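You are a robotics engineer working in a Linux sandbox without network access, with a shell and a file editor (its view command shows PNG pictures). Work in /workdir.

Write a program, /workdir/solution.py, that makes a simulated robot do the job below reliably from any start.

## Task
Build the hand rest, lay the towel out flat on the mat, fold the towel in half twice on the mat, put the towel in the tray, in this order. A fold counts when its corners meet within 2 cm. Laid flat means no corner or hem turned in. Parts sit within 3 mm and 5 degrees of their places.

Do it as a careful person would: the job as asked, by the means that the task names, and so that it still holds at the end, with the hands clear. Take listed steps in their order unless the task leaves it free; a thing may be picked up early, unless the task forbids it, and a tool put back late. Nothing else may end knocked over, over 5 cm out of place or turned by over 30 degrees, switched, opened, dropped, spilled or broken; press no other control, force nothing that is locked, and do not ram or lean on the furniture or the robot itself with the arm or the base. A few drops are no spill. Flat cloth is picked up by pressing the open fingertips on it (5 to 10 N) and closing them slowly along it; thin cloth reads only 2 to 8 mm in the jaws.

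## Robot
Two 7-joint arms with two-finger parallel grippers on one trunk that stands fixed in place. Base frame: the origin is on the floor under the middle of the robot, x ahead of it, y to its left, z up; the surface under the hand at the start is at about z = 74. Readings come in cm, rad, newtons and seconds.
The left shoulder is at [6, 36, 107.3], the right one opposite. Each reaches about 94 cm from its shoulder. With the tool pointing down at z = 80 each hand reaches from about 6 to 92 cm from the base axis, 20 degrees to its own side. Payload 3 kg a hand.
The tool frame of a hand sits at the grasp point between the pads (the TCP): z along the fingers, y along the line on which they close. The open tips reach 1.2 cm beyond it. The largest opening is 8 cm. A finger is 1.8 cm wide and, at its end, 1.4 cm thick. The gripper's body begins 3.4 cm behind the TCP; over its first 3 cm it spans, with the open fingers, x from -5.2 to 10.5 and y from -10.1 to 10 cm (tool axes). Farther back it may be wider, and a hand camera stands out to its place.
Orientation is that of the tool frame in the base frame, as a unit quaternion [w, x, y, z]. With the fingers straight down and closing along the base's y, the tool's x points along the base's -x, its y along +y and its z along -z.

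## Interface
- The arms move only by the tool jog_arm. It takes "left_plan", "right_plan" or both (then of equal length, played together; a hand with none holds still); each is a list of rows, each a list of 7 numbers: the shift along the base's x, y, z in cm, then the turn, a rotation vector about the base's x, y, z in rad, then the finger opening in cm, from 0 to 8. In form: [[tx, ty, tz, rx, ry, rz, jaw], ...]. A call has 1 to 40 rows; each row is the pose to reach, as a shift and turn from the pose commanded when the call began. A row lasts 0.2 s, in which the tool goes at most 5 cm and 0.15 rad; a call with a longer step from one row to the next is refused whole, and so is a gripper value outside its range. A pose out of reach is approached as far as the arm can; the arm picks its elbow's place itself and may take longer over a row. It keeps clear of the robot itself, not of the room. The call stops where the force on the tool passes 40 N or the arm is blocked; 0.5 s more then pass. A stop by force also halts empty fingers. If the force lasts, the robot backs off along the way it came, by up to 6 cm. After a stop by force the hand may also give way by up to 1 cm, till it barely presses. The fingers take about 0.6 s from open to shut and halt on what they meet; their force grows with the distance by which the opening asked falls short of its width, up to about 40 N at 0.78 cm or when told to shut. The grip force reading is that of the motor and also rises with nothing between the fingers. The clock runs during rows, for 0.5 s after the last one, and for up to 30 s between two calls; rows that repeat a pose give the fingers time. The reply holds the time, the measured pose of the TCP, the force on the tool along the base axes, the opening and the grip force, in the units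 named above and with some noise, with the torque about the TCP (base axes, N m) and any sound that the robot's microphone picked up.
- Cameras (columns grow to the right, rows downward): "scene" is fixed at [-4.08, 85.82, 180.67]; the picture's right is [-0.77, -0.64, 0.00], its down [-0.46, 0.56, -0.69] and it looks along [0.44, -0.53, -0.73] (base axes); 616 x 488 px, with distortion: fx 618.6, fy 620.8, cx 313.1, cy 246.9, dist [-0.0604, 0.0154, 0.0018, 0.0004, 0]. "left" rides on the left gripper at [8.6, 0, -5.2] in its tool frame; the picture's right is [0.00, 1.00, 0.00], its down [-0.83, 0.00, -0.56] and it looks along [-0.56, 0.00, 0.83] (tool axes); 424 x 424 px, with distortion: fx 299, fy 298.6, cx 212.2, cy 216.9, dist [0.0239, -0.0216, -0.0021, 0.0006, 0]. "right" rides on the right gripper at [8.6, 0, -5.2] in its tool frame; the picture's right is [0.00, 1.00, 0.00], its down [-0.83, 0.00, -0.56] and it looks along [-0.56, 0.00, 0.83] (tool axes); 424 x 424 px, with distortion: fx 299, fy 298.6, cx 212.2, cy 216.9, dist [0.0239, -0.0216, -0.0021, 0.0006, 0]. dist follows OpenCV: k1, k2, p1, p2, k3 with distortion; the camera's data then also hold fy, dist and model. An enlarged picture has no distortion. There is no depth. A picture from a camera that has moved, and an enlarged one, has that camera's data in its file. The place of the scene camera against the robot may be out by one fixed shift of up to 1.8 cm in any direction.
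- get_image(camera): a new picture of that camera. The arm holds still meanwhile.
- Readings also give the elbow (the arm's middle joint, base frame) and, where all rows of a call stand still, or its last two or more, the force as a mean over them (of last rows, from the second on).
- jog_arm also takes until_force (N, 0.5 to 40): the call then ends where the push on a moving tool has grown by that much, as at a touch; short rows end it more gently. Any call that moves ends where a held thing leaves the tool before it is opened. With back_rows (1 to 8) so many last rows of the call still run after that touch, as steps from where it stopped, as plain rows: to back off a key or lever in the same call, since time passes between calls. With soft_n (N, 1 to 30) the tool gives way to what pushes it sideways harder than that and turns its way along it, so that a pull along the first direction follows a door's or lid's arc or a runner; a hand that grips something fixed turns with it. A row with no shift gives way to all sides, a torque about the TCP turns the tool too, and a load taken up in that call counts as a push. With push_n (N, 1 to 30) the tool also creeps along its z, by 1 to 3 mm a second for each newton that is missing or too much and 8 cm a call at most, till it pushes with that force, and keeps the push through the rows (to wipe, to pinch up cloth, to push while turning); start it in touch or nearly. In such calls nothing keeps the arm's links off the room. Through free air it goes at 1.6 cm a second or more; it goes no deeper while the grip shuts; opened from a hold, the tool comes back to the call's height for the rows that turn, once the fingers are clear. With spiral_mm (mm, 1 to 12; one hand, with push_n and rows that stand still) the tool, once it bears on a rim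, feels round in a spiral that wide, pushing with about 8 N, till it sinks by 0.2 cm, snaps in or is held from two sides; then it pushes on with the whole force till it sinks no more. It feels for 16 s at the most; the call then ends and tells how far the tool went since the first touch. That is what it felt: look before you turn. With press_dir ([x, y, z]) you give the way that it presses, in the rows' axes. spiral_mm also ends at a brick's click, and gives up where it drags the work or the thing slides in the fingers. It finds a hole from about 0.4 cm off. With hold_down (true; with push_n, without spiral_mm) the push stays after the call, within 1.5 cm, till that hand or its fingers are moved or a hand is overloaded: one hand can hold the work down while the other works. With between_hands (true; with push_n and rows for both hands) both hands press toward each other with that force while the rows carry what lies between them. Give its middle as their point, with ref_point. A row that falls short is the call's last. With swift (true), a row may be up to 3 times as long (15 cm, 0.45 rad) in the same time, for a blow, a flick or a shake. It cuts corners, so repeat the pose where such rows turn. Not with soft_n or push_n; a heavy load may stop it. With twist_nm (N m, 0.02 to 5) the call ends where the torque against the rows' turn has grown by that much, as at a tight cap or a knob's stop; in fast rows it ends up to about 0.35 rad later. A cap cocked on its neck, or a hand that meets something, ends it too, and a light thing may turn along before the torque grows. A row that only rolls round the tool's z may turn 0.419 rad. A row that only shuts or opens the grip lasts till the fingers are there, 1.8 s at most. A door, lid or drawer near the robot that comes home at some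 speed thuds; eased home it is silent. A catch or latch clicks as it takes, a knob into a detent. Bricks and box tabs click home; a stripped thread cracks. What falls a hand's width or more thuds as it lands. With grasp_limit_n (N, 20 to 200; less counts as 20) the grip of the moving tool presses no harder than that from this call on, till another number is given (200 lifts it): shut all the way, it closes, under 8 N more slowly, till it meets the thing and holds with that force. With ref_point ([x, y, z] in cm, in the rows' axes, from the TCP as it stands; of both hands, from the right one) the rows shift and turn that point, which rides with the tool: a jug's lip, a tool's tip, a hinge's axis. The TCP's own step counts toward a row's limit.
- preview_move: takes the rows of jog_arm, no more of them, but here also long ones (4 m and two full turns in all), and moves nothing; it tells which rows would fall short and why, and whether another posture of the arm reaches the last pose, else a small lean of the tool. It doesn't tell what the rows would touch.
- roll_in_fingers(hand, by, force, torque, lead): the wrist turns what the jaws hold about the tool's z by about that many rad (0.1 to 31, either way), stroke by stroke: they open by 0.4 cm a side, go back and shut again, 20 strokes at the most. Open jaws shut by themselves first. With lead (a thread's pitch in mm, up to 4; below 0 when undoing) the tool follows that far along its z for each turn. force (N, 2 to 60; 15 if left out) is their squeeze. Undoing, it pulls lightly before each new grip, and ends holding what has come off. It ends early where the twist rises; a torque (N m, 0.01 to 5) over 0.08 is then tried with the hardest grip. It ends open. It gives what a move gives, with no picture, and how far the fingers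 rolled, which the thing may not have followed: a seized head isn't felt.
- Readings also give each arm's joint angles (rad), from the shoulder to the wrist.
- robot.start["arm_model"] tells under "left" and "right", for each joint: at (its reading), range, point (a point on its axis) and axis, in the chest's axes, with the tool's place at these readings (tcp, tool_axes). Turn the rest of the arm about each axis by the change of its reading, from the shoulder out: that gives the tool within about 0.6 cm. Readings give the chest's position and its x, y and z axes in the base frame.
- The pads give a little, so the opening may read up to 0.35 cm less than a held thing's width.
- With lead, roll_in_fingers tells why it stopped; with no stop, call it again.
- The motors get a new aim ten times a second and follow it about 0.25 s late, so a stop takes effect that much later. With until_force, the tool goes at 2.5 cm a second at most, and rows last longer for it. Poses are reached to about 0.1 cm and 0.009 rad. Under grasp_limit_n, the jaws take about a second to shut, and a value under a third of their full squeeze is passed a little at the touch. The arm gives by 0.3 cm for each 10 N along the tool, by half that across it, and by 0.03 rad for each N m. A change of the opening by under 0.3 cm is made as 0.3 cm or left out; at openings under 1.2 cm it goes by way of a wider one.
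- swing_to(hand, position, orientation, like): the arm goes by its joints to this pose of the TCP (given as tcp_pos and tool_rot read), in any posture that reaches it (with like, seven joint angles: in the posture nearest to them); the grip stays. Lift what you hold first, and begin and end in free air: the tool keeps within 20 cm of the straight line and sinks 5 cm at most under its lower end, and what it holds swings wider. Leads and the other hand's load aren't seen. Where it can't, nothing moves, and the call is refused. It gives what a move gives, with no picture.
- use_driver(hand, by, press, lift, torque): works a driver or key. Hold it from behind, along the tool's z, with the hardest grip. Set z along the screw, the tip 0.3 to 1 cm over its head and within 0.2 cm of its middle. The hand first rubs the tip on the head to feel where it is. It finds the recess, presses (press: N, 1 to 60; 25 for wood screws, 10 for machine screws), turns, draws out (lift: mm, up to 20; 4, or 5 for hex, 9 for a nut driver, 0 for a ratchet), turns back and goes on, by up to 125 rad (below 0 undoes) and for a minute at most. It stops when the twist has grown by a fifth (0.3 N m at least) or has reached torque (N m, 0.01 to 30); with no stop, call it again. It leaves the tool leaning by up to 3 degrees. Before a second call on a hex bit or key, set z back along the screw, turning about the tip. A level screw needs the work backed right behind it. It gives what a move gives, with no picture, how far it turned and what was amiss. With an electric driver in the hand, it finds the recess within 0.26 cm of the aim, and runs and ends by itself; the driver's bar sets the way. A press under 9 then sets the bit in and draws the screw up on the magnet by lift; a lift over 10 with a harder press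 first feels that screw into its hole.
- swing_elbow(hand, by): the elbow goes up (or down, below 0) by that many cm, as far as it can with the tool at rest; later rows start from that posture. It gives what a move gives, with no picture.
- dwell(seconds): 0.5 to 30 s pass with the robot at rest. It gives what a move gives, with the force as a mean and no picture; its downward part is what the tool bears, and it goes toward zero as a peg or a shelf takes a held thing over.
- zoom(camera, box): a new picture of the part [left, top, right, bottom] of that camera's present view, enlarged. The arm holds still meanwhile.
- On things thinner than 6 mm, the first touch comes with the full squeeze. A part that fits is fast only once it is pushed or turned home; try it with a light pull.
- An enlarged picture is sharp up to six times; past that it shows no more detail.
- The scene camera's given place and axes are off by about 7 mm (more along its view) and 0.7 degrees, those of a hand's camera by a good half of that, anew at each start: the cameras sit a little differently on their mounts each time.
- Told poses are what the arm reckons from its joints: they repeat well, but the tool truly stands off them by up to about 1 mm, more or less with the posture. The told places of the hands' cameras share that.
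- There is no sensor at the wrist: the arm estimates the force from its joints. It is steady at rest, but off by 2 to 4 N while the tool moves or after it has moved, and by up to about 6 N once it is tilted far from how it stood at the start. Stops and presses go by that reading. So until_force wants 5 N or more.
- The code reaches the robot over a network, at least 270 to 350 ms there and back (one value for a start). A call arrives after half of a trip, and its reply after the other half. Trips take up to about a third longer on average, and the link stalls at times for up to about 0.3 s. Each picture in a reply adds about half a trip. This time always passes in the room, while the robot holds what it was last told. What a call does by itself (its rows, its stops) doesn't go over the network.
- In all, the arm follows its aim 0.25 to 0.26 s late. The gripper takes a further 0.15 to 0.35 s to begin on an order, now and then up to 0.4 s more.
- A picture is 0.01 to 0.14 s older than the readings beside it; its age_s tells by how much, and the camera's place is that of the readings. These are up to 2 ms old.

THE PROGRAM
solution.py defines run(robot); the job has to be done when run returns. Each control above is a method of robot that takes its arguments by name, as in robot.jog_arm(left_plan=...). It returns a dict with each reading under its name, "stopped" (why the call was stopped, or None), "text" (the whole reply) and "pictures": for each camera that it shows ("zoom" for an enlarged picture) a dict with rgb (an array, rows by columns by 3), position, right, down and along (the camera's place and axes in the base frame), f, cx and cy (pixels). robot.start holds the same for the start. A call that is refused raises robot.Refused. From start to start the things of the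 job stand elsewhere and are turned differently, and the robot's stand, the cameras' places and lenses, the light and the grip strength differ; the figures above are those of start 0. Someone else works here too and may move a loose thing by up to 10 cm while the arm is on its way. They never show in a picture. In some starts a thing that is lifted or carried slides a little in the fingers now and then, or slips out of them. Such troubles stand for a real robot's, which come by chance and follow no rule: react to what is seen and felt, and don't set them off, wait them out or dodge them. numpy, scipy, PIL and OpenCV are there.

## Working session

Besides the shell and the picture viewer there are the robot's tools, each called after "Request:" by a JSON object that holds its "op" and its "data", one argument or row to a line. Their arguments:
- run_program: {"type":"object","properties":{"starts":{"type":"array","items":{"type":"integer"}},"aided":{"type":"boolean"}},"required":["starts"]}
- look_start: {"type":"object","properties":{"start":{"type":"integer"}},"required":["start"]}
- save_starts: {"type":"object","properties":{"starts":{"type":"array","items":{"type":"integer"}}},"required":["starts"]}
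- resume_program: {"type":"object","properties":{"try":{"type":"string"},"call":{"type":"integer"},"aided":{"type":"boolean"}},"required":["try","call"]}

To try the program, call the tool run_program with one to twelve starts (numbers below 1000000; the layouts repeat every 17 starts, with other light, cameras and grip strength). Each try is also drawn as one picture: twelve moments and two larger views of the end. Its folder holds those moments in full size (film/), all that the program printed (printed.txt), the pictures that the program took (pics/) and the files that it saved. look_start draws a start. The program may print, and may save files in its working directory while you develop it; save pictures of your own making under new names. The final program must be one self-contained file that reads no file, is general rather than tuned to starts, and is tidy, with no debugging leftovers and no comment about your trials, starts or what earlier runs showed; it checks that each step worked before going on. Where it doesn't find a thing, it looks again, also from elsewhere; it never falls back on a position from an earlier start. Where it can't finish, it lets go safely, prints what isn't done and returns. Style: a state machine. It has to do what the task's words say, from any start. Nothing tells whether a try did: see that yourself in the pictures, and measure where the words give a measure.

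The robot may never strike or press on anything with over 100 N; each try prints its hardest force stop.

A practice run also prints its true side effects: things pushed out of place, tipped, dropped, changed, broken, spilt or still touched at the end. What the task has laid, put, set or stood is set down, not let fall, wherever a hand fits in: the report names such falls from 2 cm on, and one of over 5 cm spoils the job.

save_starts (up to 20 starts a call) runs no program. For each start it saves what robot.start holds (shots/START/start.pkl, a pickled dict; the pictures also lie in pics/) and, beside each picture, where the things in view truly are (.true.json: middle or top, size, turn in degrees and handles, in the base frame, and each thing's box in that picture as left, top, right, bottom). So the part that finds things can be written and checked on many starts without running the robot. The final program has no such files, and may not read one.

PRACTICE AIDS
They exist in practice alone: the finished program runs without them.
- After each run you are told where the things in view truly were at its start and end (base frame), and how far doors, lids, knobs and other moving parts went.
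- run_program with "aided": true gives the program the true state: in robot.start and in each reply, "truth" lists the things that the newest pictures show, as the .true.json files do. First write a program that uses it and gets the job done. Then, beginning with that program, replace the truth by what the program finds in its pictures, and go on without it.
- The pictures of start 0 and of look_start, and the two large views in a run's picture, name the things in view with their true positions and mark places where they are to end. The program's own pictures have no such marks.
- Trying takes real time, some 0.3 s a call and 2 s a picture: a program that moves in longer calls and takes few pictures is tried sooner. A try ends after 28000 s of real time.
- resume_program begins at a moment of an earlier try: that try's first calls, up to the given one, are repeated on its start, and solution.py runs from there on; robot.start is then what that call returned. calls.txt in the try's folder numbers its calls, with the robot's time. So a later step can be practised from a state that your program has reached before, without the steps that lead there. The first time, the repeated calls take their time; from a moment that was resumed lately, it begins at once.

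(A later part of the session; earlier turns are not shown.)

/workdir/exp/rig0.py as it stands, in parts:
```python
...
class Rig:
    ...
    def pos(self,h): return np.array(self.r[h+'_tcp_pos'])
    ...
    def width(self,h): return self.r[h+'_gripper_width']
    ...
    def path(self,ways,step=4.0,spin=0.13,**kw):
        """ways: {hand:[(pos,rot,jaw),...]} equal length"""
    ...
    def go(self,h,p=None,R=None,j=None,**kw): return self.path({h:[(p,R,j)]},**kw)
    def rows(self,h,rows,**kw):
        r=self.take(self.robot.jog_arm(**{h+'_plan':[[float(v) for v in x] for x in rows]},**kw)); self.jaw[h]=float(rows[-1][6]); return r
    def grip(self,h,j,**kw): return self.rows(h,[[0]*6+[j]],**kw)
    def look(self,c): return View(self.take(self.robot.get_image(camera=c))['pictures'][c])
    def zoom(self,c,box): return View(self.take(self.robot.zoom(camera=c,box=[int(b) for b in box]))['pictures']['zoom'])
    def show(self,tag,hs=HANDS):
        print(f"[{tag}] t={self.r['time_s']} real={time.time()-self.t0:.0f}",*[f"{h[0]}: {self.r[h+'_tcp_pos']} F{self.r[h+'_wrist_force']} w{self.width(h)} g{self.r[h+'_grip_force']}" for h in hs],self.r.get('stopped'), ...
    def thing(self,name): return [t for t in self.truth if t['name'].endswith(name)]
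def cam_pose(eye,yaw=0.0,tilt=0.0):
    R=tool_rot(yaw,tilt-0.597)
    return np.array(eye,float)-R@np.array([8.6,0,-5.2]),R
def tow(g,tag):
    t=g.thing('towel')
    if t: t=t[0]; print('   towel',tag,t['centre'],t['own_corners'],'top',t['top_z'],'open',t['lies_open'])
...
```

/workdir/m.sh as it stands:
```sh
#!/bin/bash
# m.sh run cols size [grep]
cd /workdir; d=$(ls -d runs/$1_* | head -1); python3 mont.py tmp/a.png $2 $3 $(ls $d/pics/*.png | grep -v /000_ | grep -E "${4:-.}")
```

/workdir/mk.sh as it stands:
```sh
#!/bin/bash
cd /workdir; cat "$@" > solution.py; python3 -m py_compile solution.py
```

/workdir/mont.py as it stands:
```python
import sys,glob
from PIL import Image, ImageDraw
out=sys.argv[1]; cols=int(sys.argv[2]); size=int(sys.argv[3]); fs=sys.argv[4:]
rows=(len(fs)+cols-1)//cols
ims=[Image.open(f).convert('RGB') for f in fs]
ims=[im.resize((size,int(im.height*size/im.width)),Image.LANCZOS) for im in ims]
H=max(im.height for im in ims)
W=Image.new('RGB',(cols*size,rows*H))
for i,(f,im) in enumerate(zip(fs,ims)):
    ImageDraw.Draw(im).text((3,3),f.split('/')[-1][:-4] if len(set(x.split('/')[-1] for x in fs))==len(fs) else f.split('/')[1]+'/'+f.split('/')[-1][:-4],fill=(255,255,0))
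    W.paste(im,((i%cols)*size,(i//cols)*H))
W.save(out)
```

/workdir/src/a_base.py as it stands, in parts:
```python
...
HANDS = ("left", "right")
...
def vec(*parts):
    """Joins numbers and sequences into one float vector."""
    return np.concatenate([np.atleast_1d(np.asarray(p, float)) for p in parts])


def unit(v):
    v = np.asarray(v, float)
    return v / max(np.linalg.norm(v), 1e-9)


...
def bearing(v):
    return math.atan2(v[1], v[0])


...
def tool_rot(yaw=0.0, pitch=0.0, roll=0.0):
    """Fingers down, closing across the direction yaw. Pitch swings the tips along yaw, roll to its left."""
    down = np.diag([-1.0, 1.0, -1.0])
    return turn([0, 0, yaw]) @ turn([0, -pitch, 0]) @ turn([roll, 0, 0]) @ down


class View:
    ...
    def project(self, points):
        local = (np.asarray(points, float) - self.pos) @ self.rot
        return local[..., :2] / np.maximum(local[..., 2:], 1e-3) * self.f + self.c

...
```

View /workdir/tmp/a.png

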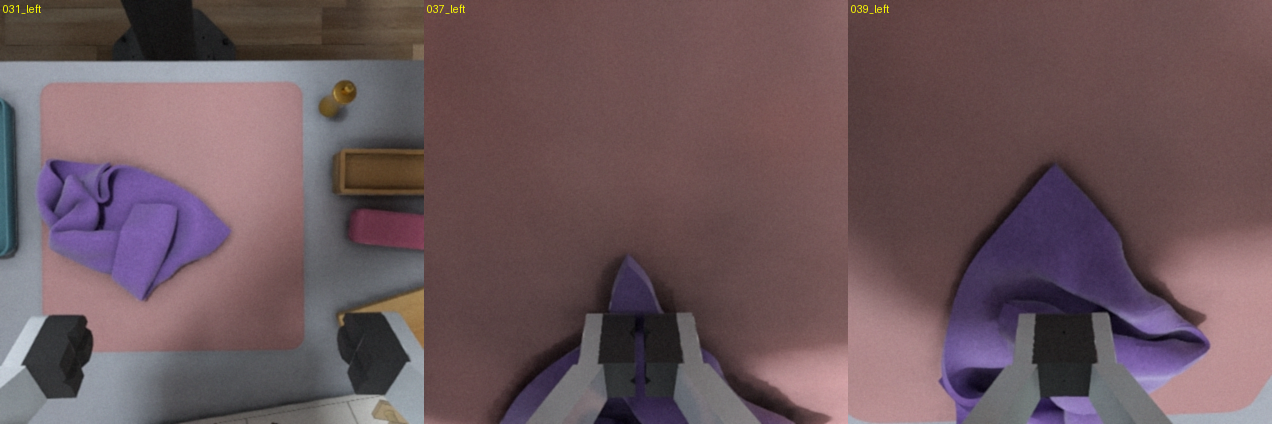

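```bash
cd /workdir; cat runs/005_start10/calls.txt | sed -n 18,30p; cat > exp/e4.py <<'EOF'
def side(g,p,s=45):
    v=g.V; u=v.project(p); g.zoom('left',[u[0]-s,u[1]-s,u[0]+s,u[1]+s])
def run(robot):
    g=Rig(robot)
    t=g.thing('towel')[0]; c=np.array(t['own_corners'][3]); d=unit((np.array(t['centre'])-c)[:2])
    h='right'
    g.path({'left':[(*cam_pose([c[0]-12,c[1]+34,96],-1.2,1.0),8)],'right':[(vec(c[:2]+d*5,95),tool_rot(0),8)]})
    g.V=g.look('left')
    for inset,jaw,yaw,force in [(3.0,4,1.57,7),(2.5,3,1.57,10),(3.0,4,0,7),(4.0,4,0,10)]:
        print('----',inset,jaw,yaw,force)
        g.look('left'); tow(g,'')
        c=np.array(g.thing('towel')[0]['own_corners'][3]); xy=c[:2]+d*inset
        R=tool_rot(yaw)
        g.path({h:[(vec(xy,82),R,jaw),(vec(xy,77),R,jaw)]})
        g.rows(h,[[0,0,-0.3*i,0,0,0,jaw] for i in range(1,9)],until_force=6); g.show('touch',[h])
        g.rows(h,[[0,0,0,0,0,0,jaw]]*5,push_n=force,hold_down=True); g.show('push',[h]); side(g,c+[0,-2,1])
        g.rows(h,[[0,0,0,0,0,0,jaw]]*2+[[0,0,0,0,0,0,jaw+(1.6-jaw)*i/8] for i in range(1,9)],push_n=force); g.show('half',[h]); side(g,c+[0,-2,1])
        g.rows(h,[[0,0,0,0,0,0,1.6*(1-i/6)] for i in range(1,7)]+[[0]*7]*3,push_n=force); g.show('shut',[h]); side(g,c+[0,-2,1])
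        g.go(h,g.pos(h)+[0,0,3],step=1); g.show('lift',[h]); side(g,c+[0,-2,1])
        g.go(h,g.pos(h)+[0,0,-2.5],step=1); g.grip(h,4); g.go(h,g.pos(h)+[0,0,6])
EOF
./mk.sh src/a_base.py exp/rig0.py exp/e4.py
```

```text
18 45.8 s get_image
19 46.3 s get_image
20 48.4 s jog_arm
21 49.9 s jog_arm
22 53.6 s jog_arm
23 54.0 s get_image
24 58.3 s jog_arm
25 60.3 s jog_arm
26 65.4 s jog_arm
27 65.7 s get_image
28 67.2 s jog_arm
29 67.5 s get_image
30 71.3 s jog_arm
```

Request:
{"op": "resume_program", "data": {
  "try": "005_start10",
  "call": 23,
  "aided": true
}}

```text
start 10: the program ran to its end; ended at 156 s after 58 calls; force stops 0; side effects: none; picture: runs/006_start10/film.png
truly, at the start (base frame, cm): hand rest foot middle [67.4, 39.6, 75.4], turned -73.0 degrees; hand rest leg middle [41.8, 46.3, 77.1], turned 5.0 degrees; hand rest leg middle [38.9, 28.4, 77.1], turned -50.0 degrees; hand rest cradle middle [48.0, 38.9, 75.3], turned -91.0 degrees; hand rest cushion middle [55.8, 40.1, 75.5], turned -97.0 degrees; towel middle [74.1, -24.8, 76.0], its own corners [[63.8, -29.9, 75.4], [73.2, -22.5, 74.3], [68.9, -19.1, 74.5], [77.4, -32.3, 77.0]], 27% lying open; mat top [53.5, 7.4, 74.2], turned 90.0 degrees; tray top [48.2, -23.5, 74.4], turned -89.0 degrees; tray middle [48.2, -23.5, 75.1], turned -89.0 degrees
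truly, at the end (base frame, cm): hand rest foot middle [67.4, 39.6, 75.4], turned -73.0 degrees; hand rest leg middle [41.8, 46.3, 77.1], turned 5.0 degrees; hand rest leg middle [38.9, 28.4, 77.1], turned -50.0 degrees; hand rest cradle middle [48.0, 38.9, 75.3], turned -91.0 degrees; hand rest cushion middle [55.8, 40.1, 75.5], turned -97.0 degrees; towel middle [54.9, 0.5, 75.8], its own corners [[46.1, -0.1, 75.3], [54.1, -4.8, 74.9], [52.0, 2.9, 75.0], [56.3, 15.6, 74.5]], 33% lying open; mat top [53.5, 7.4, 74.2], turned 90.0 degrees; tray top [48.2, -23.5, 74.4], turned -89.0 degrees; hand rest leaflet middle [88.2, 24.9, 87.3], turned -81.0 degrees; tray middle [48.2, -23.5, 75.1], turned -89.0 degrees
hand): the held thing left the tool; the commanded pose is now the measured one
[lift] t=76.5 real=22 r: [55.42, 12.33, 78.74] F[0.0, 0.1, -0.8] w0.0 g15.0 None
---- 2.5 3 1.57 10
   towel  [54.7, 0.0, 75.9] [[46.1, -0.7, 75.1], [54.1, -5.4, 74.9], [51.6, 2.4, 75.0], [55.5, 15.4, 74.5]] top 79.7 open 0.33
[touch] t=85.6 real=30 r: [55.41, 12.87, 75.87] F[0.4, -1.8, 1.7] w3.0 g0.0 stopped in row 6 (right hand): the force on the tool changed by as much as was asked; the commanded pose now lies on the row's line, as far along as the tool got
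[push] t=87.4 real=32 r: [55.42, 12.88, 75.75] F[-2.5, -4.9, 10.1] w3.0 g0.0 None
[half] t=91.2 real=37 r: [55.56, 12.92, 75.75] F[-0.2, -2.1, 9.8] w1.63 g3.1 None
[shut] t=100.0 real=48 r: [55.51, 12.94, 75.78] F[-0.4, -2.6, 10.1] w0.11 g0.1 None
[lift] t=102.5 real=51 r: [55.37, 12.81, 78.33] F[0.8, -0.2, -0.8] w0.0 g24.3 None
---- 3.0 4 0 7
   towel  [54.7, 0.0, 75.9] [[46.1, -0.6, 75.1], [54.1, -5.3, 74.9], [51.6, 2.4, 75.0], [55.5, 15.4, 74.5]] top 79.7 open 0.32
[touch] t=114.1 real=60 r: [55.39, 12.44, 75.89] F[1.1, -0.7, 1.6] w4.0 g0.2 stopped in row 7 (right hand): the force on the tool changed by as much as was asked; the commanded pose now lies on the row's line, as far along as the tool got
[push] t=116.0 real=62 r: [55.4, 12.44, 75.78] F[-1.4, -2.5, 7.6] w4.0 g0.7 None
[half] t=120.1 real=67 r: [55.47, 12.37, 75.85] F[0.4, -0.8, 2.3] w1.52 g0.9 stopped in row 10 (right hand): the held thing left the tool; the commanded pose is now the measured one
[shut] t=123.7 real=72 r: [55.52, 12.36, 75.79] F[-1.6, -2.2, 6.9] w0.52 g30.9 None
[lift] t=125.7 real=75 r: [55.47, 12.37, 78.4] F[-0.4, -0.8, -1.0] w0.48 g30.6 None
---- 4.0 4 0 10
   towel  [54.9, 0.4, 75.8] [[46.1, -0.3, 75.2], [54.1, -5.0, 74.9], [52.2, 2.9, 75.0], [56.0, 15.4, 74.5]] top 79.6 open 0.33
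[touch] t=134.6 real=85 r: [55.81, 11.47, 76.13] F[0.5, 0.3, 2.2] w4.0 g0.2 stopped in row 6 (right hand): the force on the tool changed by as much as was asked; the commanded pose now lies on the row's line, as far along as the tool got
[push] t=136.4 real=87 r: [55.81, 11.48, 75.96] F[-1.0, -1.6, 10.2] w4.0 g0.5 None
[half] t=140.9 real=94 r: [55.89, 11.44, 75.9] F[0.1, 0.4, 2.0] w1.52 g0.1 stopped in row 10 (right hand): the held thing left the tool; the commanded pose is now the measured one
[shut] t=149.2 real=105 r: [55.96, 11.46, 75.78] F[-3.0, -2.5, 11.2] w0.41 g7.2 None
[lift] t=151.4 real=109 r: [55.85, 11.36, 78.29] F[0.3, 0.6, -0.5] w0.33 g5.8 None
```

```bash
cd /workdir; head -8 runs/006_start10/printed.txt | cut -c1-200; ./m.sh 006 4 330 zoom
```

```text
---- 3.0 4 1.57 7
   towel  [54.7, -0.1, 76.0] [[46.4, -0.6, 75.1], [54.1, -5.4, 74.9], [51.7, 2.5, 75.0], [55.4, 15.2, 74.5]] top 79.8 open 0.33
[touch] t=65.0 real=7 r: [55.32, 12.27, 75.88] F[-0.8, -0.4, 1.7] w4.0 g0.1 stopped in row 6 (right hand): the force on the tool changed by as much as was asked; the commanded pose now lies on the row
[push] t=66.8 real=10 r: [55.32, 12.27, 75.78] F[-2.4, -2.4, 7.8] w4.0 g0.0 None
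[half] t=71.6 real=16 r: [55.38, 12.27, 75.87] F[-0.6, 0.1, 2.0] w1.78 g1.6 stopped in row 9 (right hand): the held thing left the tool; the commanded pose is now the measured one
[shut] t=74.4 real=20 r: [55.44, 12.33, 75.85] F[-1.3, -0.1, 2.7] w0.67 g0.1 stopped in row 3 (right hand): the held thing left the tool; the commanded pose is now the measured one
[lift] t=76.5 real=22 r: [55.42, 12.33, 78.74] F[0.0, 0.1, -0.8] w0.0 g15.0 None
---- 2.5 3 1.57 10
```

View /workdir/tmp/a.png

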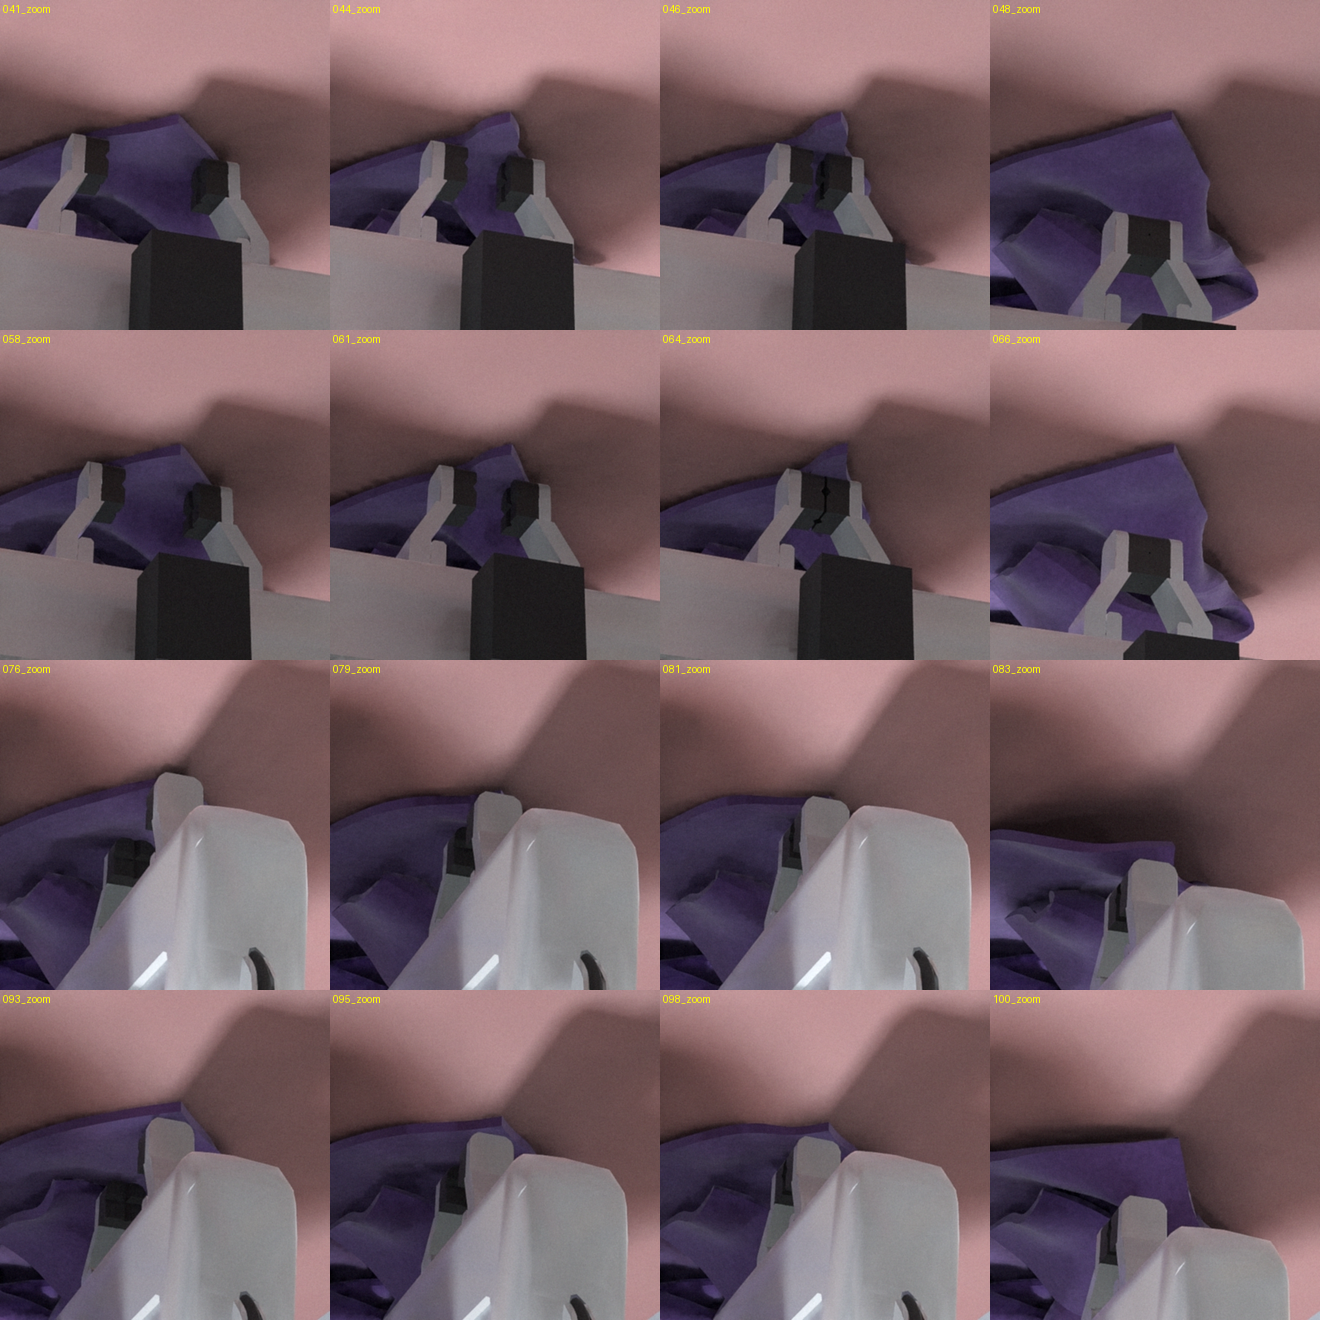

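```bash
cd /workdir; cat >> exp/rig0.py <<'EOF'
def pinch(g,h,xy,yaw=0,jaw=4,z0=74.2,force=7,R=None,rate=0.3):
    R=tool_rot(yaw) if R is None else R
    g.path({h:[(vec(xy,max(z0+10,0)),R,jaw),(vec(xy,z0+2.8),R,jaw)]})
    g.rows(h,[[0,0,-0.4*i,0,0,0,jaw] for i in range(1,12)],until_force=6); z=g.pos(h)[2]
    w=jaw; k=0
    for k in range(6):
        n=max(1,math.ceil(w/rate))
        r=g.rows(h,[[0,0,0,0,0,0,w]]*3+[[0,0,0,0,0,0,w*(1-i/n)] for i in range(1,n+1)]+[[0]*7]*2,push_n=force)
        w=g.width(h)
        if not r['stopped']: break
    print(f'  pinch touch {z} calls {k+1} w {w} g {g.r[h+"_grip_force"]} z {g.pos(h)[2]} F {g.force(h)}')
EOF
cat > exp/e3.py <<'EOF'
def run(robot):
    g=Rig(robot)
    m=np.array([53.5,7.4,74.2])
    t=g.thing('towel')[0]; c=np.array(t['own_corners'][3]); d=unit((np.array(t['centre'])-c)[:2])
    pinch(g,'left',c[:2]+d*3.5,yaw=0,jaw=5)
    g.go('left',g.pos('left')+[0,0,6]); g.show('lift')
    g.path({'left':[(vec(m[0],m[1]+5,122),tool_rot(0),None)],'right':[(*cam_pose([m[0]-5,m[1]-35,104],math.pi/2,1.55),8)]},step=3); g.show('hang')
    g.look('right'); tow(g,'hang')
    for k in range(3):
        g.go('left',None,tool_rot(-0.8+k*0.8+ (0.8 if k>0 else 0))); g.look('right'); tow(g,'hang')
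    g.go('left',None,tool_rot(0)); g.show('hang')
    low=min(c[2] for c in g.thing('towel')[0]['own_corners']); L=122-low
    g.path({'left':[(vec(m[0],m[1]-20,74+L+1),None,None),(vec(m[0],m[1]-18,74+L-2),None,None),(vec(m[0],m[1]-18+L*0.8,84),None,None)],
        'right':[(*cam_pose([m[0]-5,m[1]-50,125],0,0),8)]+[(None,None,None)]*2},step=2.5); g.show('laid')
    g.go('right',*cam_pose([m[0],m[1]-8,115],0,0)); g.look('right'); g.look('scene'); tow(g,'laid')
EOF
./mk.sh src/a_base.py exp/rig0.py exp/e3.py
```

```text
(no output)
```

Request:
{"op": "resume_program", "data": {
  "try": "005_start10",
  "call": 23,
  "aided": true
}}

```text
start 10: the program ran to its end; ended at 96 s after 17 calls; force stops 0; side effects: manicure towel is still touched; picture: runs/007_start10/film.png
truly, at the start (base frame, cm): hand rest foot middle [67.4, 39.6, 75.4], turned -73.0 degrees; hand rest leg middle [41.8, 46.3, 77.1], turned 5.0 degrees; hand rest leg middle [38.9, 28.4, 77.1], turned -50.0 degrees; hand rest cradle middle [48.0, 38.9, 75.3], turned -91.0 degrees; hand rest cushion middle [55.8, 40.1, 75.5], turned -97.0 degrees; towel middle [74.1, -24.8, 76.0], its own corners [[63.8, -29.9, 75.4], [73.2, -22.5, 74.3], [68.9, -19.1, 74.5], [77.4, -32.3, 77.0]], 27% lying open; mat top [53.5, 7.4, 74.2], turned 90.0 degrees; tray top [48.2, -23.5, 74.4], turned -89.0 degrees; tray middle [48.2, -23.5, 75.1], turned -89.0 degrees
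truly, at the end (base frame, cm): hand rest foot middle [67.4, 39.6, 75.4], turned -73.0 degrees; hand rest leg middle [41.8, 46.3, 77.1], turned 5.0 degrees; hand rest leg middle [38.9, 28.4, 77.1], turned -50.0 degrees; hand rest cradle middle [48.0, 38.9, 75.3], turned -91.0 degrees; hand rest cushion middle [55.8, 40.1, 75.5], turned -97.0 degrees; towel middle [54.3, 5.2, 76.9], its own corners [[41.2, 0.3, 74.5], [54.1, -9.2, 74.5], [58.8, 4.2, 74.5], [53.4, 19.8, 81.6]], 51% lying open; mat top [53.5, 7.4, 74.2], turned 90.0 degrees; tray top [48.2, -23.5, 74.4], turned -89.0 degrees; hand rest leaflet middle [88.2, 24.9, 87.3], turned -81.0 degrees; tray middle [48.2, -23.5, 75.1], turned -89.0 degrees
  pinch touch 75.96 calls 1 w 0.55 g 24.9 z 75.7 F [ 1.1 -2.   7.9]
[lift] t=65.6 real=15 l: [55.24, 11.69, 81.33] F[0.1, 0.8, -1.4] w0.52 g23.8 r: [48.53, -21.07, 107.12] F[1.9, -2.8, -0.4] w7.88 g0.1 None
[hang] t=69.4 real=21 l: [53.48, 12.45, 122.03] F[0.4, 0.9, -0.7] w0.52 g24.0 r: [48.53, -18.34, 108.03] F[-0.3, -2.0, -1.3] w7.88 g0.1 None
   towel hang [54.3, 12.4, 104.7] [[47.2, 17.9, 99.2], [55.0, 17.8, 85.5], [60.1, 11.8, 98.6], [53.5, 13.2, 119.8]] top 122.6 open 0.15
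   towel hang [54.2, 11.4, 104.7] [[52.6, 21.2, 99.1], [59.3, 13.5, 85.5], [57.2, 6.6, 98.7], [54.1, 12.9, 119.7]] top 122.6 open 0.14
   towel hang [54.5, 13.0, 104.7] [[45.4, 11.9, 99.0], [51.6, 15.8, 85.3], [58.5, 18.0, 98.7], [52.9, 12.9, 119.6]] top 122.6 open 0.14
   towel hang [53.5, 13.0, 104.3] [[48.0, 6.0, 99.2], [49.7, 12.5, 84.8], [53.4, 18.9, 97.7], [52.7, 12.2, 119.6]] top 122.6 open 0.14
[hang] t=83.3 real=44 l: [53.54, 12.49, 122.01] F[0.1, -0.3, -1.0] w0.52 g23.0 r: [48.48, -18.35, 108.04] F[0.0, -2.2, -1.2] w7.88 g0.1 None
[laid] t=91.3 real=56 l: [53.42, 19.1, 84.04] F[-0.3, 0.5, -0.4] w0.52 g24.1 r: [52.64, -42.58, 115.81] F[-0.7, -0.6, -0.6] w7.88 g0.1 None
   towel laid [54.3, 5.2, 76.9] [[41.2, 0.3, 74.5], [54.1, -9.2, 74.5], [58.8, 4.2, 74.5], [53.4, 19.8, 81.6]] top 84.6 open 0.51
```

```bash
cd /workdir; ./m.sh 007 4 380 "right|scene"
```

```text
(no output)
```

View /workdir/tmp/a.png

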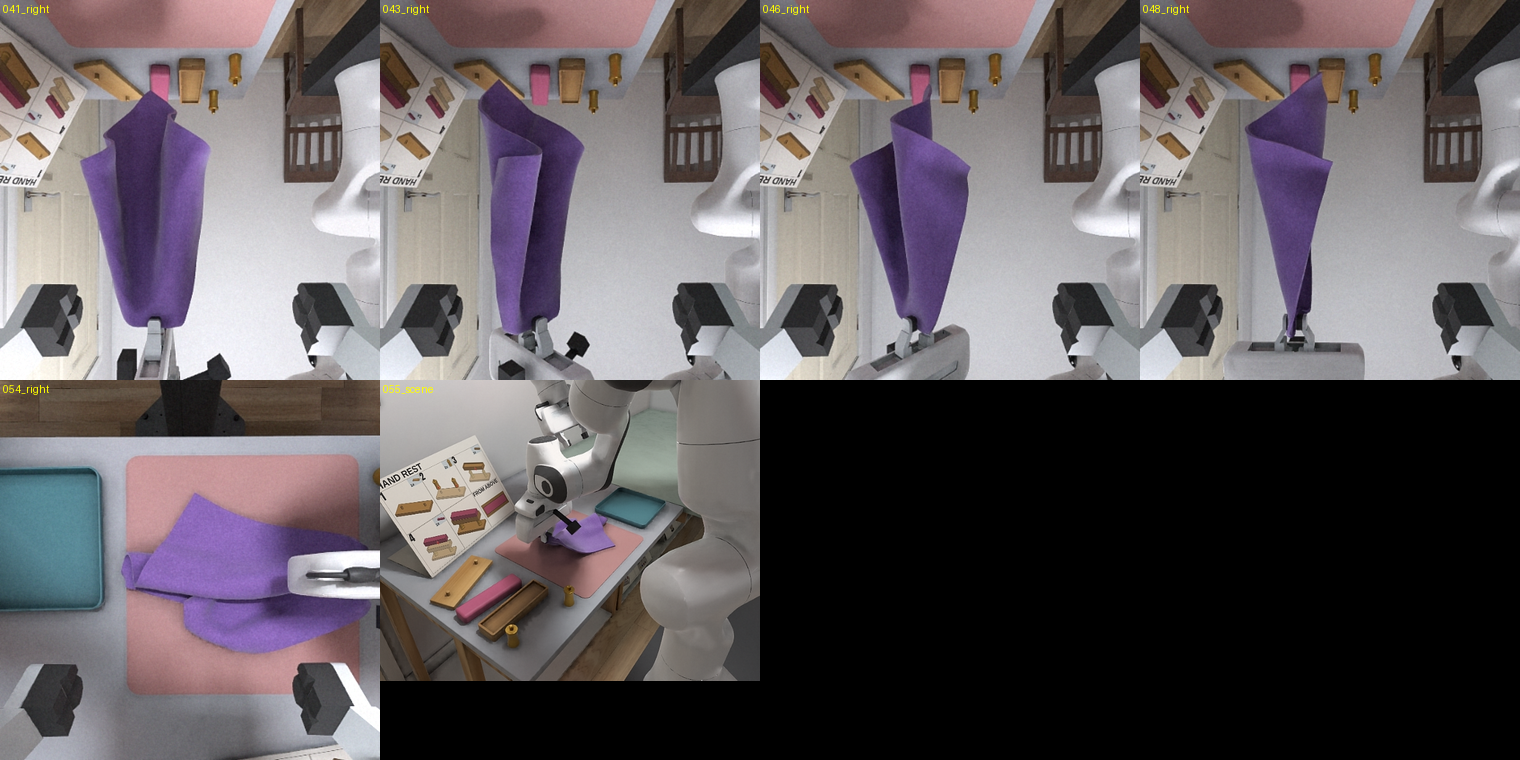

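```bash
cd /workdir; tail -2 runs/007_start10/calls.txt; cat > exp/e5.py <<'EOF'
def run(robot):
    g=Rig(robot)
    m=np.array([53.5,7.4,74.2])
    t=g.thing('towel')[0]; c=np.array(t['own_corners'][0]); d=unit([1,0.2])
    pinch(g,'right',c[:2]+d*3.0,yaw=bearing(d)-math.pi/2+math.pi,jaw=5)
    # right: body is toward +x, left: body toward -y
    yr=bearing(d)+math.pi/2
    g.path({'left':[(g.pos('left')+[0,0,12],None,None),(vec(m[0],m[1]+11.5,108),tool_rot(0.785),None)],'right':[(g.pos('right')+[0,-3,20],None,None),(vec(m[0],m[1]-11.5,108),tool_rot(math.pi/2+0.785),None)]},step=3); g.show('hang')
    g.look('scene'); tow(g,'hang')
    g.path({'left':[(vec(m[0]+17,m[1]+11.8,103),None,None),(vec(m[0]+13,m[1]+11.8,99),None,None),(vec(m[0]-8,m[1]+11.8,79),None,None),(vec(m[0]-11.5,m[1]+11.8,76.2),None,None)],
            'right':[(vec(m[0]+17,m[1]-11.8,103),None,None),(vec(m[0]+13,m[1]-11.8,99),None,None),(vec(m[0]-8,m[1]-11.8,79),None,None),(vec(m[0]-11.5,m[1]-11.8,76.2),None,None)]},step=2); g.show('laid')
    g.look('scene'); tow(g,'laid')
    g.path({h:[(None,None,2),(None,None,4),(None,None,5),(None,None,5),(g.pos(h)+[0,0,10],None,5)] for h in HANDS})
    g.path({'left':[(vec(45,40,105),tool_rot(0),8)],'right':[(*cam_pose([m[0],m[1],115],0,0),8)]})
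    g.look('right'); g.look('scene'); tow(g,'laid')
EOF
./mk.sh src/a_base.py exp/rig0.py exp/e5.py
```

```text
39 94.8 s get_image
40 95.4 s get_image
```

Request:
{"op": "resume_program", "data": {
  "try": "007_start10",
  "call": 40,
  "aided": true
}}

```text
start 10: the program ran to its end; ended at 133 s after 12 calls; force stops 0; side effects: none; picture: runs/008_start10/film.png
truly, at the start (base frame, cm): hand rest foot middle [67.4, 39.6, 75.4], turned -73.0 degrees; hand rest leg middle [41.8, 46.3, 77.1], turned 5.0 degrees; hand rest leg middle [38.9, 28.4, 77.1], turned -50.0 degrees; hand rest cradle middle [48.0, 38.9, 75.3], turned -91.0 degrees; hand rest cushion middle [55.8, 40.1, 75.5], turned -97.0 degrees; towel middle [74.1, -24.8, 76.0], its own corners [[63.8, -29.9, 75.4], [73.2, -22.5, 74.3], [68.9, -19.1, 74.5], [77.4, -32.3, 77.0]], 27% lying open; mat top [53.5, 7.4, 74.2], turned 90.0 degrees; tray top [48.2, -23.5, 74.4], turned -89.0 degrees; tray middle [48.2, -23.5, 75.1], turned -89.0 degrees
truly, at the end (base frame, cm): hand rest foot middle [67.4, 39.6, 75.4], turned -73.0 degrees; hand rest leg middle [41.8, 46.3, 77.1], turned 5.0 degrees; hand rest leg middle [38.9, 28.4, 77.1], turned -50.0 degrees; hand rest cradle middle [48.0, 38.9, 75.3], turned -91.0 degrees; hand rest cushion middle [55.8, 40.1, 75.5], turned -97.0 degrees; towel middle [53.0, 8.1, 74.6], its own corners [[41.6, -4.6, 74.5], [67.6, -6.7, 74.5], [66.2, 21.8, 74.5], [41.6, 19.3, 74.4]], 96% lying open; mat top [53.5, 7.4, 74.2], turned 90.0 degrees; tray top [48.2, -23.5, 74.4], turned -89.0 degrees; hand rest leaflet middle [88.2, 24.9, 87.3], turned -81.0 degrees
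  pinch touch 75.84 calls 2 w 0.41 g 30.5 z 75.73 F [3.5 1.  9. ]
[hang] t=114.3 real=28 l: [53.5, 18.67, 108.08] F[1.0, -5.4, -0.5] w0.52 g23.8 r: [53.22, -4.0, 107.76] F[0.1, 5.2, -1.5] w0.41 g30.6 None
   towel hang [54.7, 8.4, 96.5] [[53.0, -4.2, 106.0], [55.8, -5.7, 81.7], [54.4, 22.3, 83.2], [52.9, 19.1, 105.7]] top 108.7 open 0.19
[laid] t=121.7 real=41 l: [42.13, 19.02, 76.32] F[1.0, -10.1, -0.4] w0.52 g24.2 r: [42.18, -4.13, 76.28] F[0.9, 11.9, 0.3] w0.41 g30.7 None
   towel laid [53.1, 8.1, 74.7] [[41.9, -4.4, 74.6], [67.6, -6.7, 74.5], [66.2, 21.8, 74.5], [41.7, 19.4, 74.4]] top 76.9 open 0.94
   towel laid [53.0, 8.1, 74.6] [[41.6, -4.6, 74.5], [67.6, -6.7, 74.5], [66.2, 21.8, 74.5], [41.6, 19.3, 74.4]] top 77.0 open 0.96
```

```bash
cd /workdir; ./m.sh 008 3 500 "right|scene"
```

```text
(no output)
```

View /workdir/tmp/a.png

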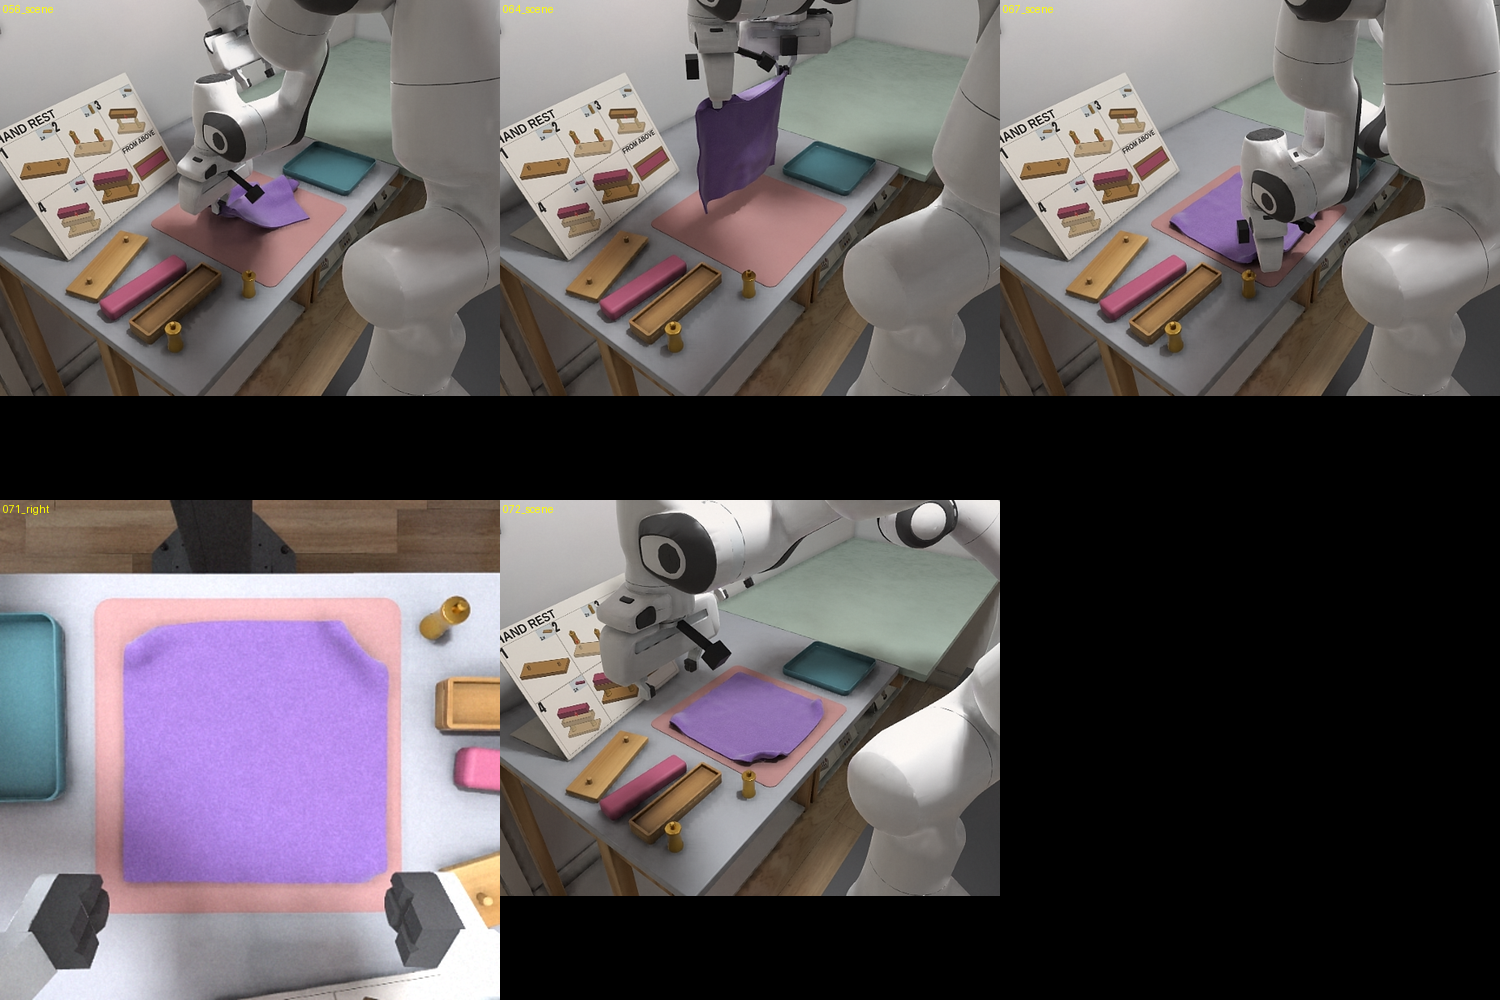

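```bash
cd /workdir; tail -13 runs/008_start10/calls.txt | tr '\n' ';'; cat > exp/e6.py <<'EOF'
def run(robot):
    g=Rig(robot)
    m=np.array([53.5,7.4,74.2])
    # left: release from a height; right: reverse pinch
    g.path({'left':[(g.pos('left')+[0,-0.3,2.0],None,None)],'right':[(g.pos('right')+[0,0.3,0],None,None)]})
    for j in (1,2,3,4,5): g.grip('left',j)
    g.go('left',g.pos('left')+[0,0,10]); g.go('left',vec(45,40,105),tool_rot(0),8)
    g.rows('right',[[0]*7]*4+[[0]*6+[0.4*i] for i in range(1,13)]+[[0]*6+[4.8]]*2,push_n=6); g.show('rev')
    g.go('right',g.pos('right')+[0,0,10])
    g.go('right',*cam_pose([m[0],m[1],115],0,0),8)
    g.look('right'); tow(g,'laid')
    g.go('left',*cam_pose([44,22,92],-1.0,1.1),8)
    h='right'
    for out,jaw,force in [(0.3,4.0,7),(0.3,3.0,7),(-1.0,4.0,7),(0.3,5.0,7)]:
        g.look('left'); t=g.thing('towel')[0]; c=np.array(t['own_corners'][1]); d=unit((np.array(t['centre'])-c)[:2])
        print('---',out,jaw,force,c)
        xy=c[:2]+d*(jaw/2-out)
        pinch(g,h,xy,yaw=bearing(d)-math.pi/2,jaw=jaw,force=force)
        g.go(h,g.pos(h)+[0,0,4],step=1); g.show('lift',[h]); g.V=g.look('left'); tow(g,'lift')
        u=g.V.project(g.pos(h)+[0,0,-1]); g.zoom('left',[u[0]-50,u[1]-50,u[0]+50,u[1]+50]); g.look('right')
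        g.go(h,vec(g.pos(h)[:2]-d*1.0,77.5),step=1); g.grip(h,4); g.go(h,g.pos(h)+[0,0,6])
    g.look('left'); tow(g,'end')
EOF
./mk.sh src/a_base.py exp/rig0.py exp/e6.py
```

```text
40 95.4 s get_image;41 99.8 s jog_arm;42 101.8 s jog_arm;43 106.5 s jog_arm;44 110.6 s jog_arm;45 114.3 s jog_arm;46 114.6 s get_image;47 121.7 s jog_arm;48 122.1 s get_image;49 126.5 s jog_arm;50 131.2 s jog_arm;51 131.7 s get_image;52 132.2 s get_image;
```

Request:
{"op": "resume_program", "data": {
  "try": "008_start10",
  "call": 48,
  "aided": true
}}

```text
start 10: the program ran to its end; ended at 225 s after 59 calls; force stops 0; side effects: none; picture: runs/009_start10/film.png
truly, at the start (base frame, cm): hand rest foot middle [67.4, 39.6, 75.4], turned -73.0 degrees; hand rest leg middle [41.8, 46.3, 77.1], turned 5.0 degrees; hand rest leg middle [38.9, 28.4, 77.1], turned -50.0 degrees; hand rest cradle middle [48.0, 38.9, 75.3], turned -91.0 degrees; hand rest cushion middle [55.8, 40.1, 75.5], turned -97.0 degrees; towel middle [74.1, -24.8, 76.0], its own corners [[63.8, -29.9, 75.4], [73.2, -22.5, 74.3], [68.9, -19.1, 74.5], [77.4, -32.3, 77.0]], 27% lying open; mat top [53.5, 7.4, 74.2], turned 90.0 degrees; tray top [48.2, -23.5, 74.4], turned -89.0 degrees; tray middle [48.2, -23.5, 75.1], turned -89.0 degrees
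truly, at the end (base frame, cm): hand rest foot middle [67.4, 39.6, 75.4], turned -73.0 degrees; hand rest leg middle [41.8, 46.3, 77.1], turned 5.0 degrees; hand rest leg middle [38.9, 28.4, 77.1], turned -50.0 degrees; hand rest cradle middle [48.0, 38.9, 75.3], turned -91.0 degrees; hand rest cushion middle [55.8, 40.1, 75.5], turned -97.0 degrees; towel middle [57.7, 2.8, 74.6], its own corners [[43.9, -9.4, 74.5], [68.5, -8.0, 74.5], [69.8, 16.7, 74.5], [42.9, 17.3, 75.2]], 93% lying open; mat top [53.5, 7.4, 74.2], turned 90.0 degrees; tray top [48.2, -23.5, 74.4], turned -89.0 degrees; tray middle [48.2, -23.5, 75.1], turned -89.0 degrees; hand rest leaflet middle [88.2, 24.9, 87.3], turned -81.0 degrees
[rev] t=139.2 real=22 l: [44.99, 40.04, 104.98] F[-0.7, 0.7, -0.1] w7.99 g0.1 r: [42.04, -4.4, 75.77] F[-4.3, -3.4, 6.0] w4.77 g0.0 None
   towel laid [52.9, 7.9, 74.6] [[41.6, -6.5, 74.5], [67.6, -6.7, 74.5], [66.2, 21.8, 74.5], [38.3, 20.1, 74.6]] top 76.7 open 0.97
--- 0.3 4.0 7 [67.6 -6.7 74.5]
  pinch touch 75.83 calls 1 w 0.41 g 31.2 z 75.72 F [-3.8  2.4  7.4]
[lift] t=163.1 real=43 r: [66.44, -5.52, 79.33] F[-0.7, -0.3, -0.6] w0.41 g31.2 None
   towel lift [53.3, 7.2, 74.9] [[41.6, -6.5, 74.5], [66.4, -5.7, 78.1], [66.5, 21.6, 74.5], [38.3, 20.5, 74.7]] top 79.1 open 0.96
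--- 0.3 3.0 7 [68.7 -7.7 74.5]
  pinch touch 75.88 calls 1 w 0.41 g 31.3 z 75.78 F [-6.4  1.6  7.4]
[lift] t=179.2 real=60 r: [67.84, -6.82, 79.32] F[-0.9, 0.4, -1.5] w0.41 g30.3 None
   towel lift [54.4, 6.1, 74.9] [[41.6, -6.5, 74.5], [67.9, -6.9, 78.1], [67.4, 20.3, 74.5], [39.3, 20.7, 75.2]] top 78.9 open 0.96
--- -1.0 4.0 7 [69.9 -8.9 74.7]
  pinch touch 75.84 calls 2 w 0.44 g 31.0 z 75.77 F [-1.3  0.6  6.2]
[lift] t=198.1 real=82 r: [67.78, -6.69, 79.42] F[-0.1, 0.3, -0.9] w0.44 g31.0 None
   towel lift [55.7, 4.8, 75.0] [[42.3, -7.5, 74.5], [68.5, -7.8, 76.4], [68.4, 18.8, 74.5], [40.8, 19.3, 75.2]] top 79.3 open 0.94
--- 0.3 5.0 7 [69.2 -8.5 74.5]
  pinch touch 75.92 calls 1 w 0.52 g 30.6 z 75.79 F [-0.4  0.9  7.5]
[lift] t=218.2 real=109 r: [67.65, -7.05, 79.43] F[-0.3, -0.2, -0.7] w0.48 g30.3 None
   towel lift [57.2, 3.2, 75.1] [[43.6, -9.1, 74.5], [67.7, -7.3, 76.3], [69.5, 17.1, 74.5], [42.4, 17.7, 75.2]] top 80.0 open 0.91
   towel end [57.7, 2.8, 74.6] [[43.9, -9.4, 74.5], [68.5, -8.0, 74.5], [69.8, 16.7, 74.5], [42.9, 17.3, 75.2]] top 76.9 open 0.93
```

```bash
cd /workdir; head -8 runs/009*/printed.txt | cut -c1-200; ./m.sh 009 5 300 "right|zoom"
```

```text
[rev] t=139.2 real=22 l: [44.99, 40.04, 104.98] F[-0.7, 0.7, -0.1] w7.99 g0.1 r: [42.04, -4.4, 75.77] F[-4.3, -3.4, 6.0] w4.77 g0.0 None
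   towel laid [52.9, 7.9, 74.6] [[41.6, -6.5, 74.5], [67.6, -6.7, 74.5], [66.2, 21.8, 74.5], [38.3, 20.1, 74.6]] top 76.7 open 0.97
--- 0.3 4.0 7 [67.6 -6.7 74.5]
  pinch touch 75.83 calls 1 w 0.41 g 31.2 z 75.72 F [-3.8  2.4  7.4]
[lift] t=163.1 real=43 r: [66.44, -5.52, 79.33] F[-0.7, -0.3, -0.6] w0.41 g31.2 None
   towel lift [53.3, 7.2, 74.9] [[41.6, -6.5, 74.5], [66.4, -5.7, 78.1], [66.5, 21.6, 74.5], [38.3, 20.5, 74.7]] top 79.1 open 0.96
--- 0.3 3.0 7 [68.7 -7.7 74.5]
  pinch touch 75.88 calls 1 w 0.41 g 31.3 z 75.78 F [-6.4  1.6  7.4]
```

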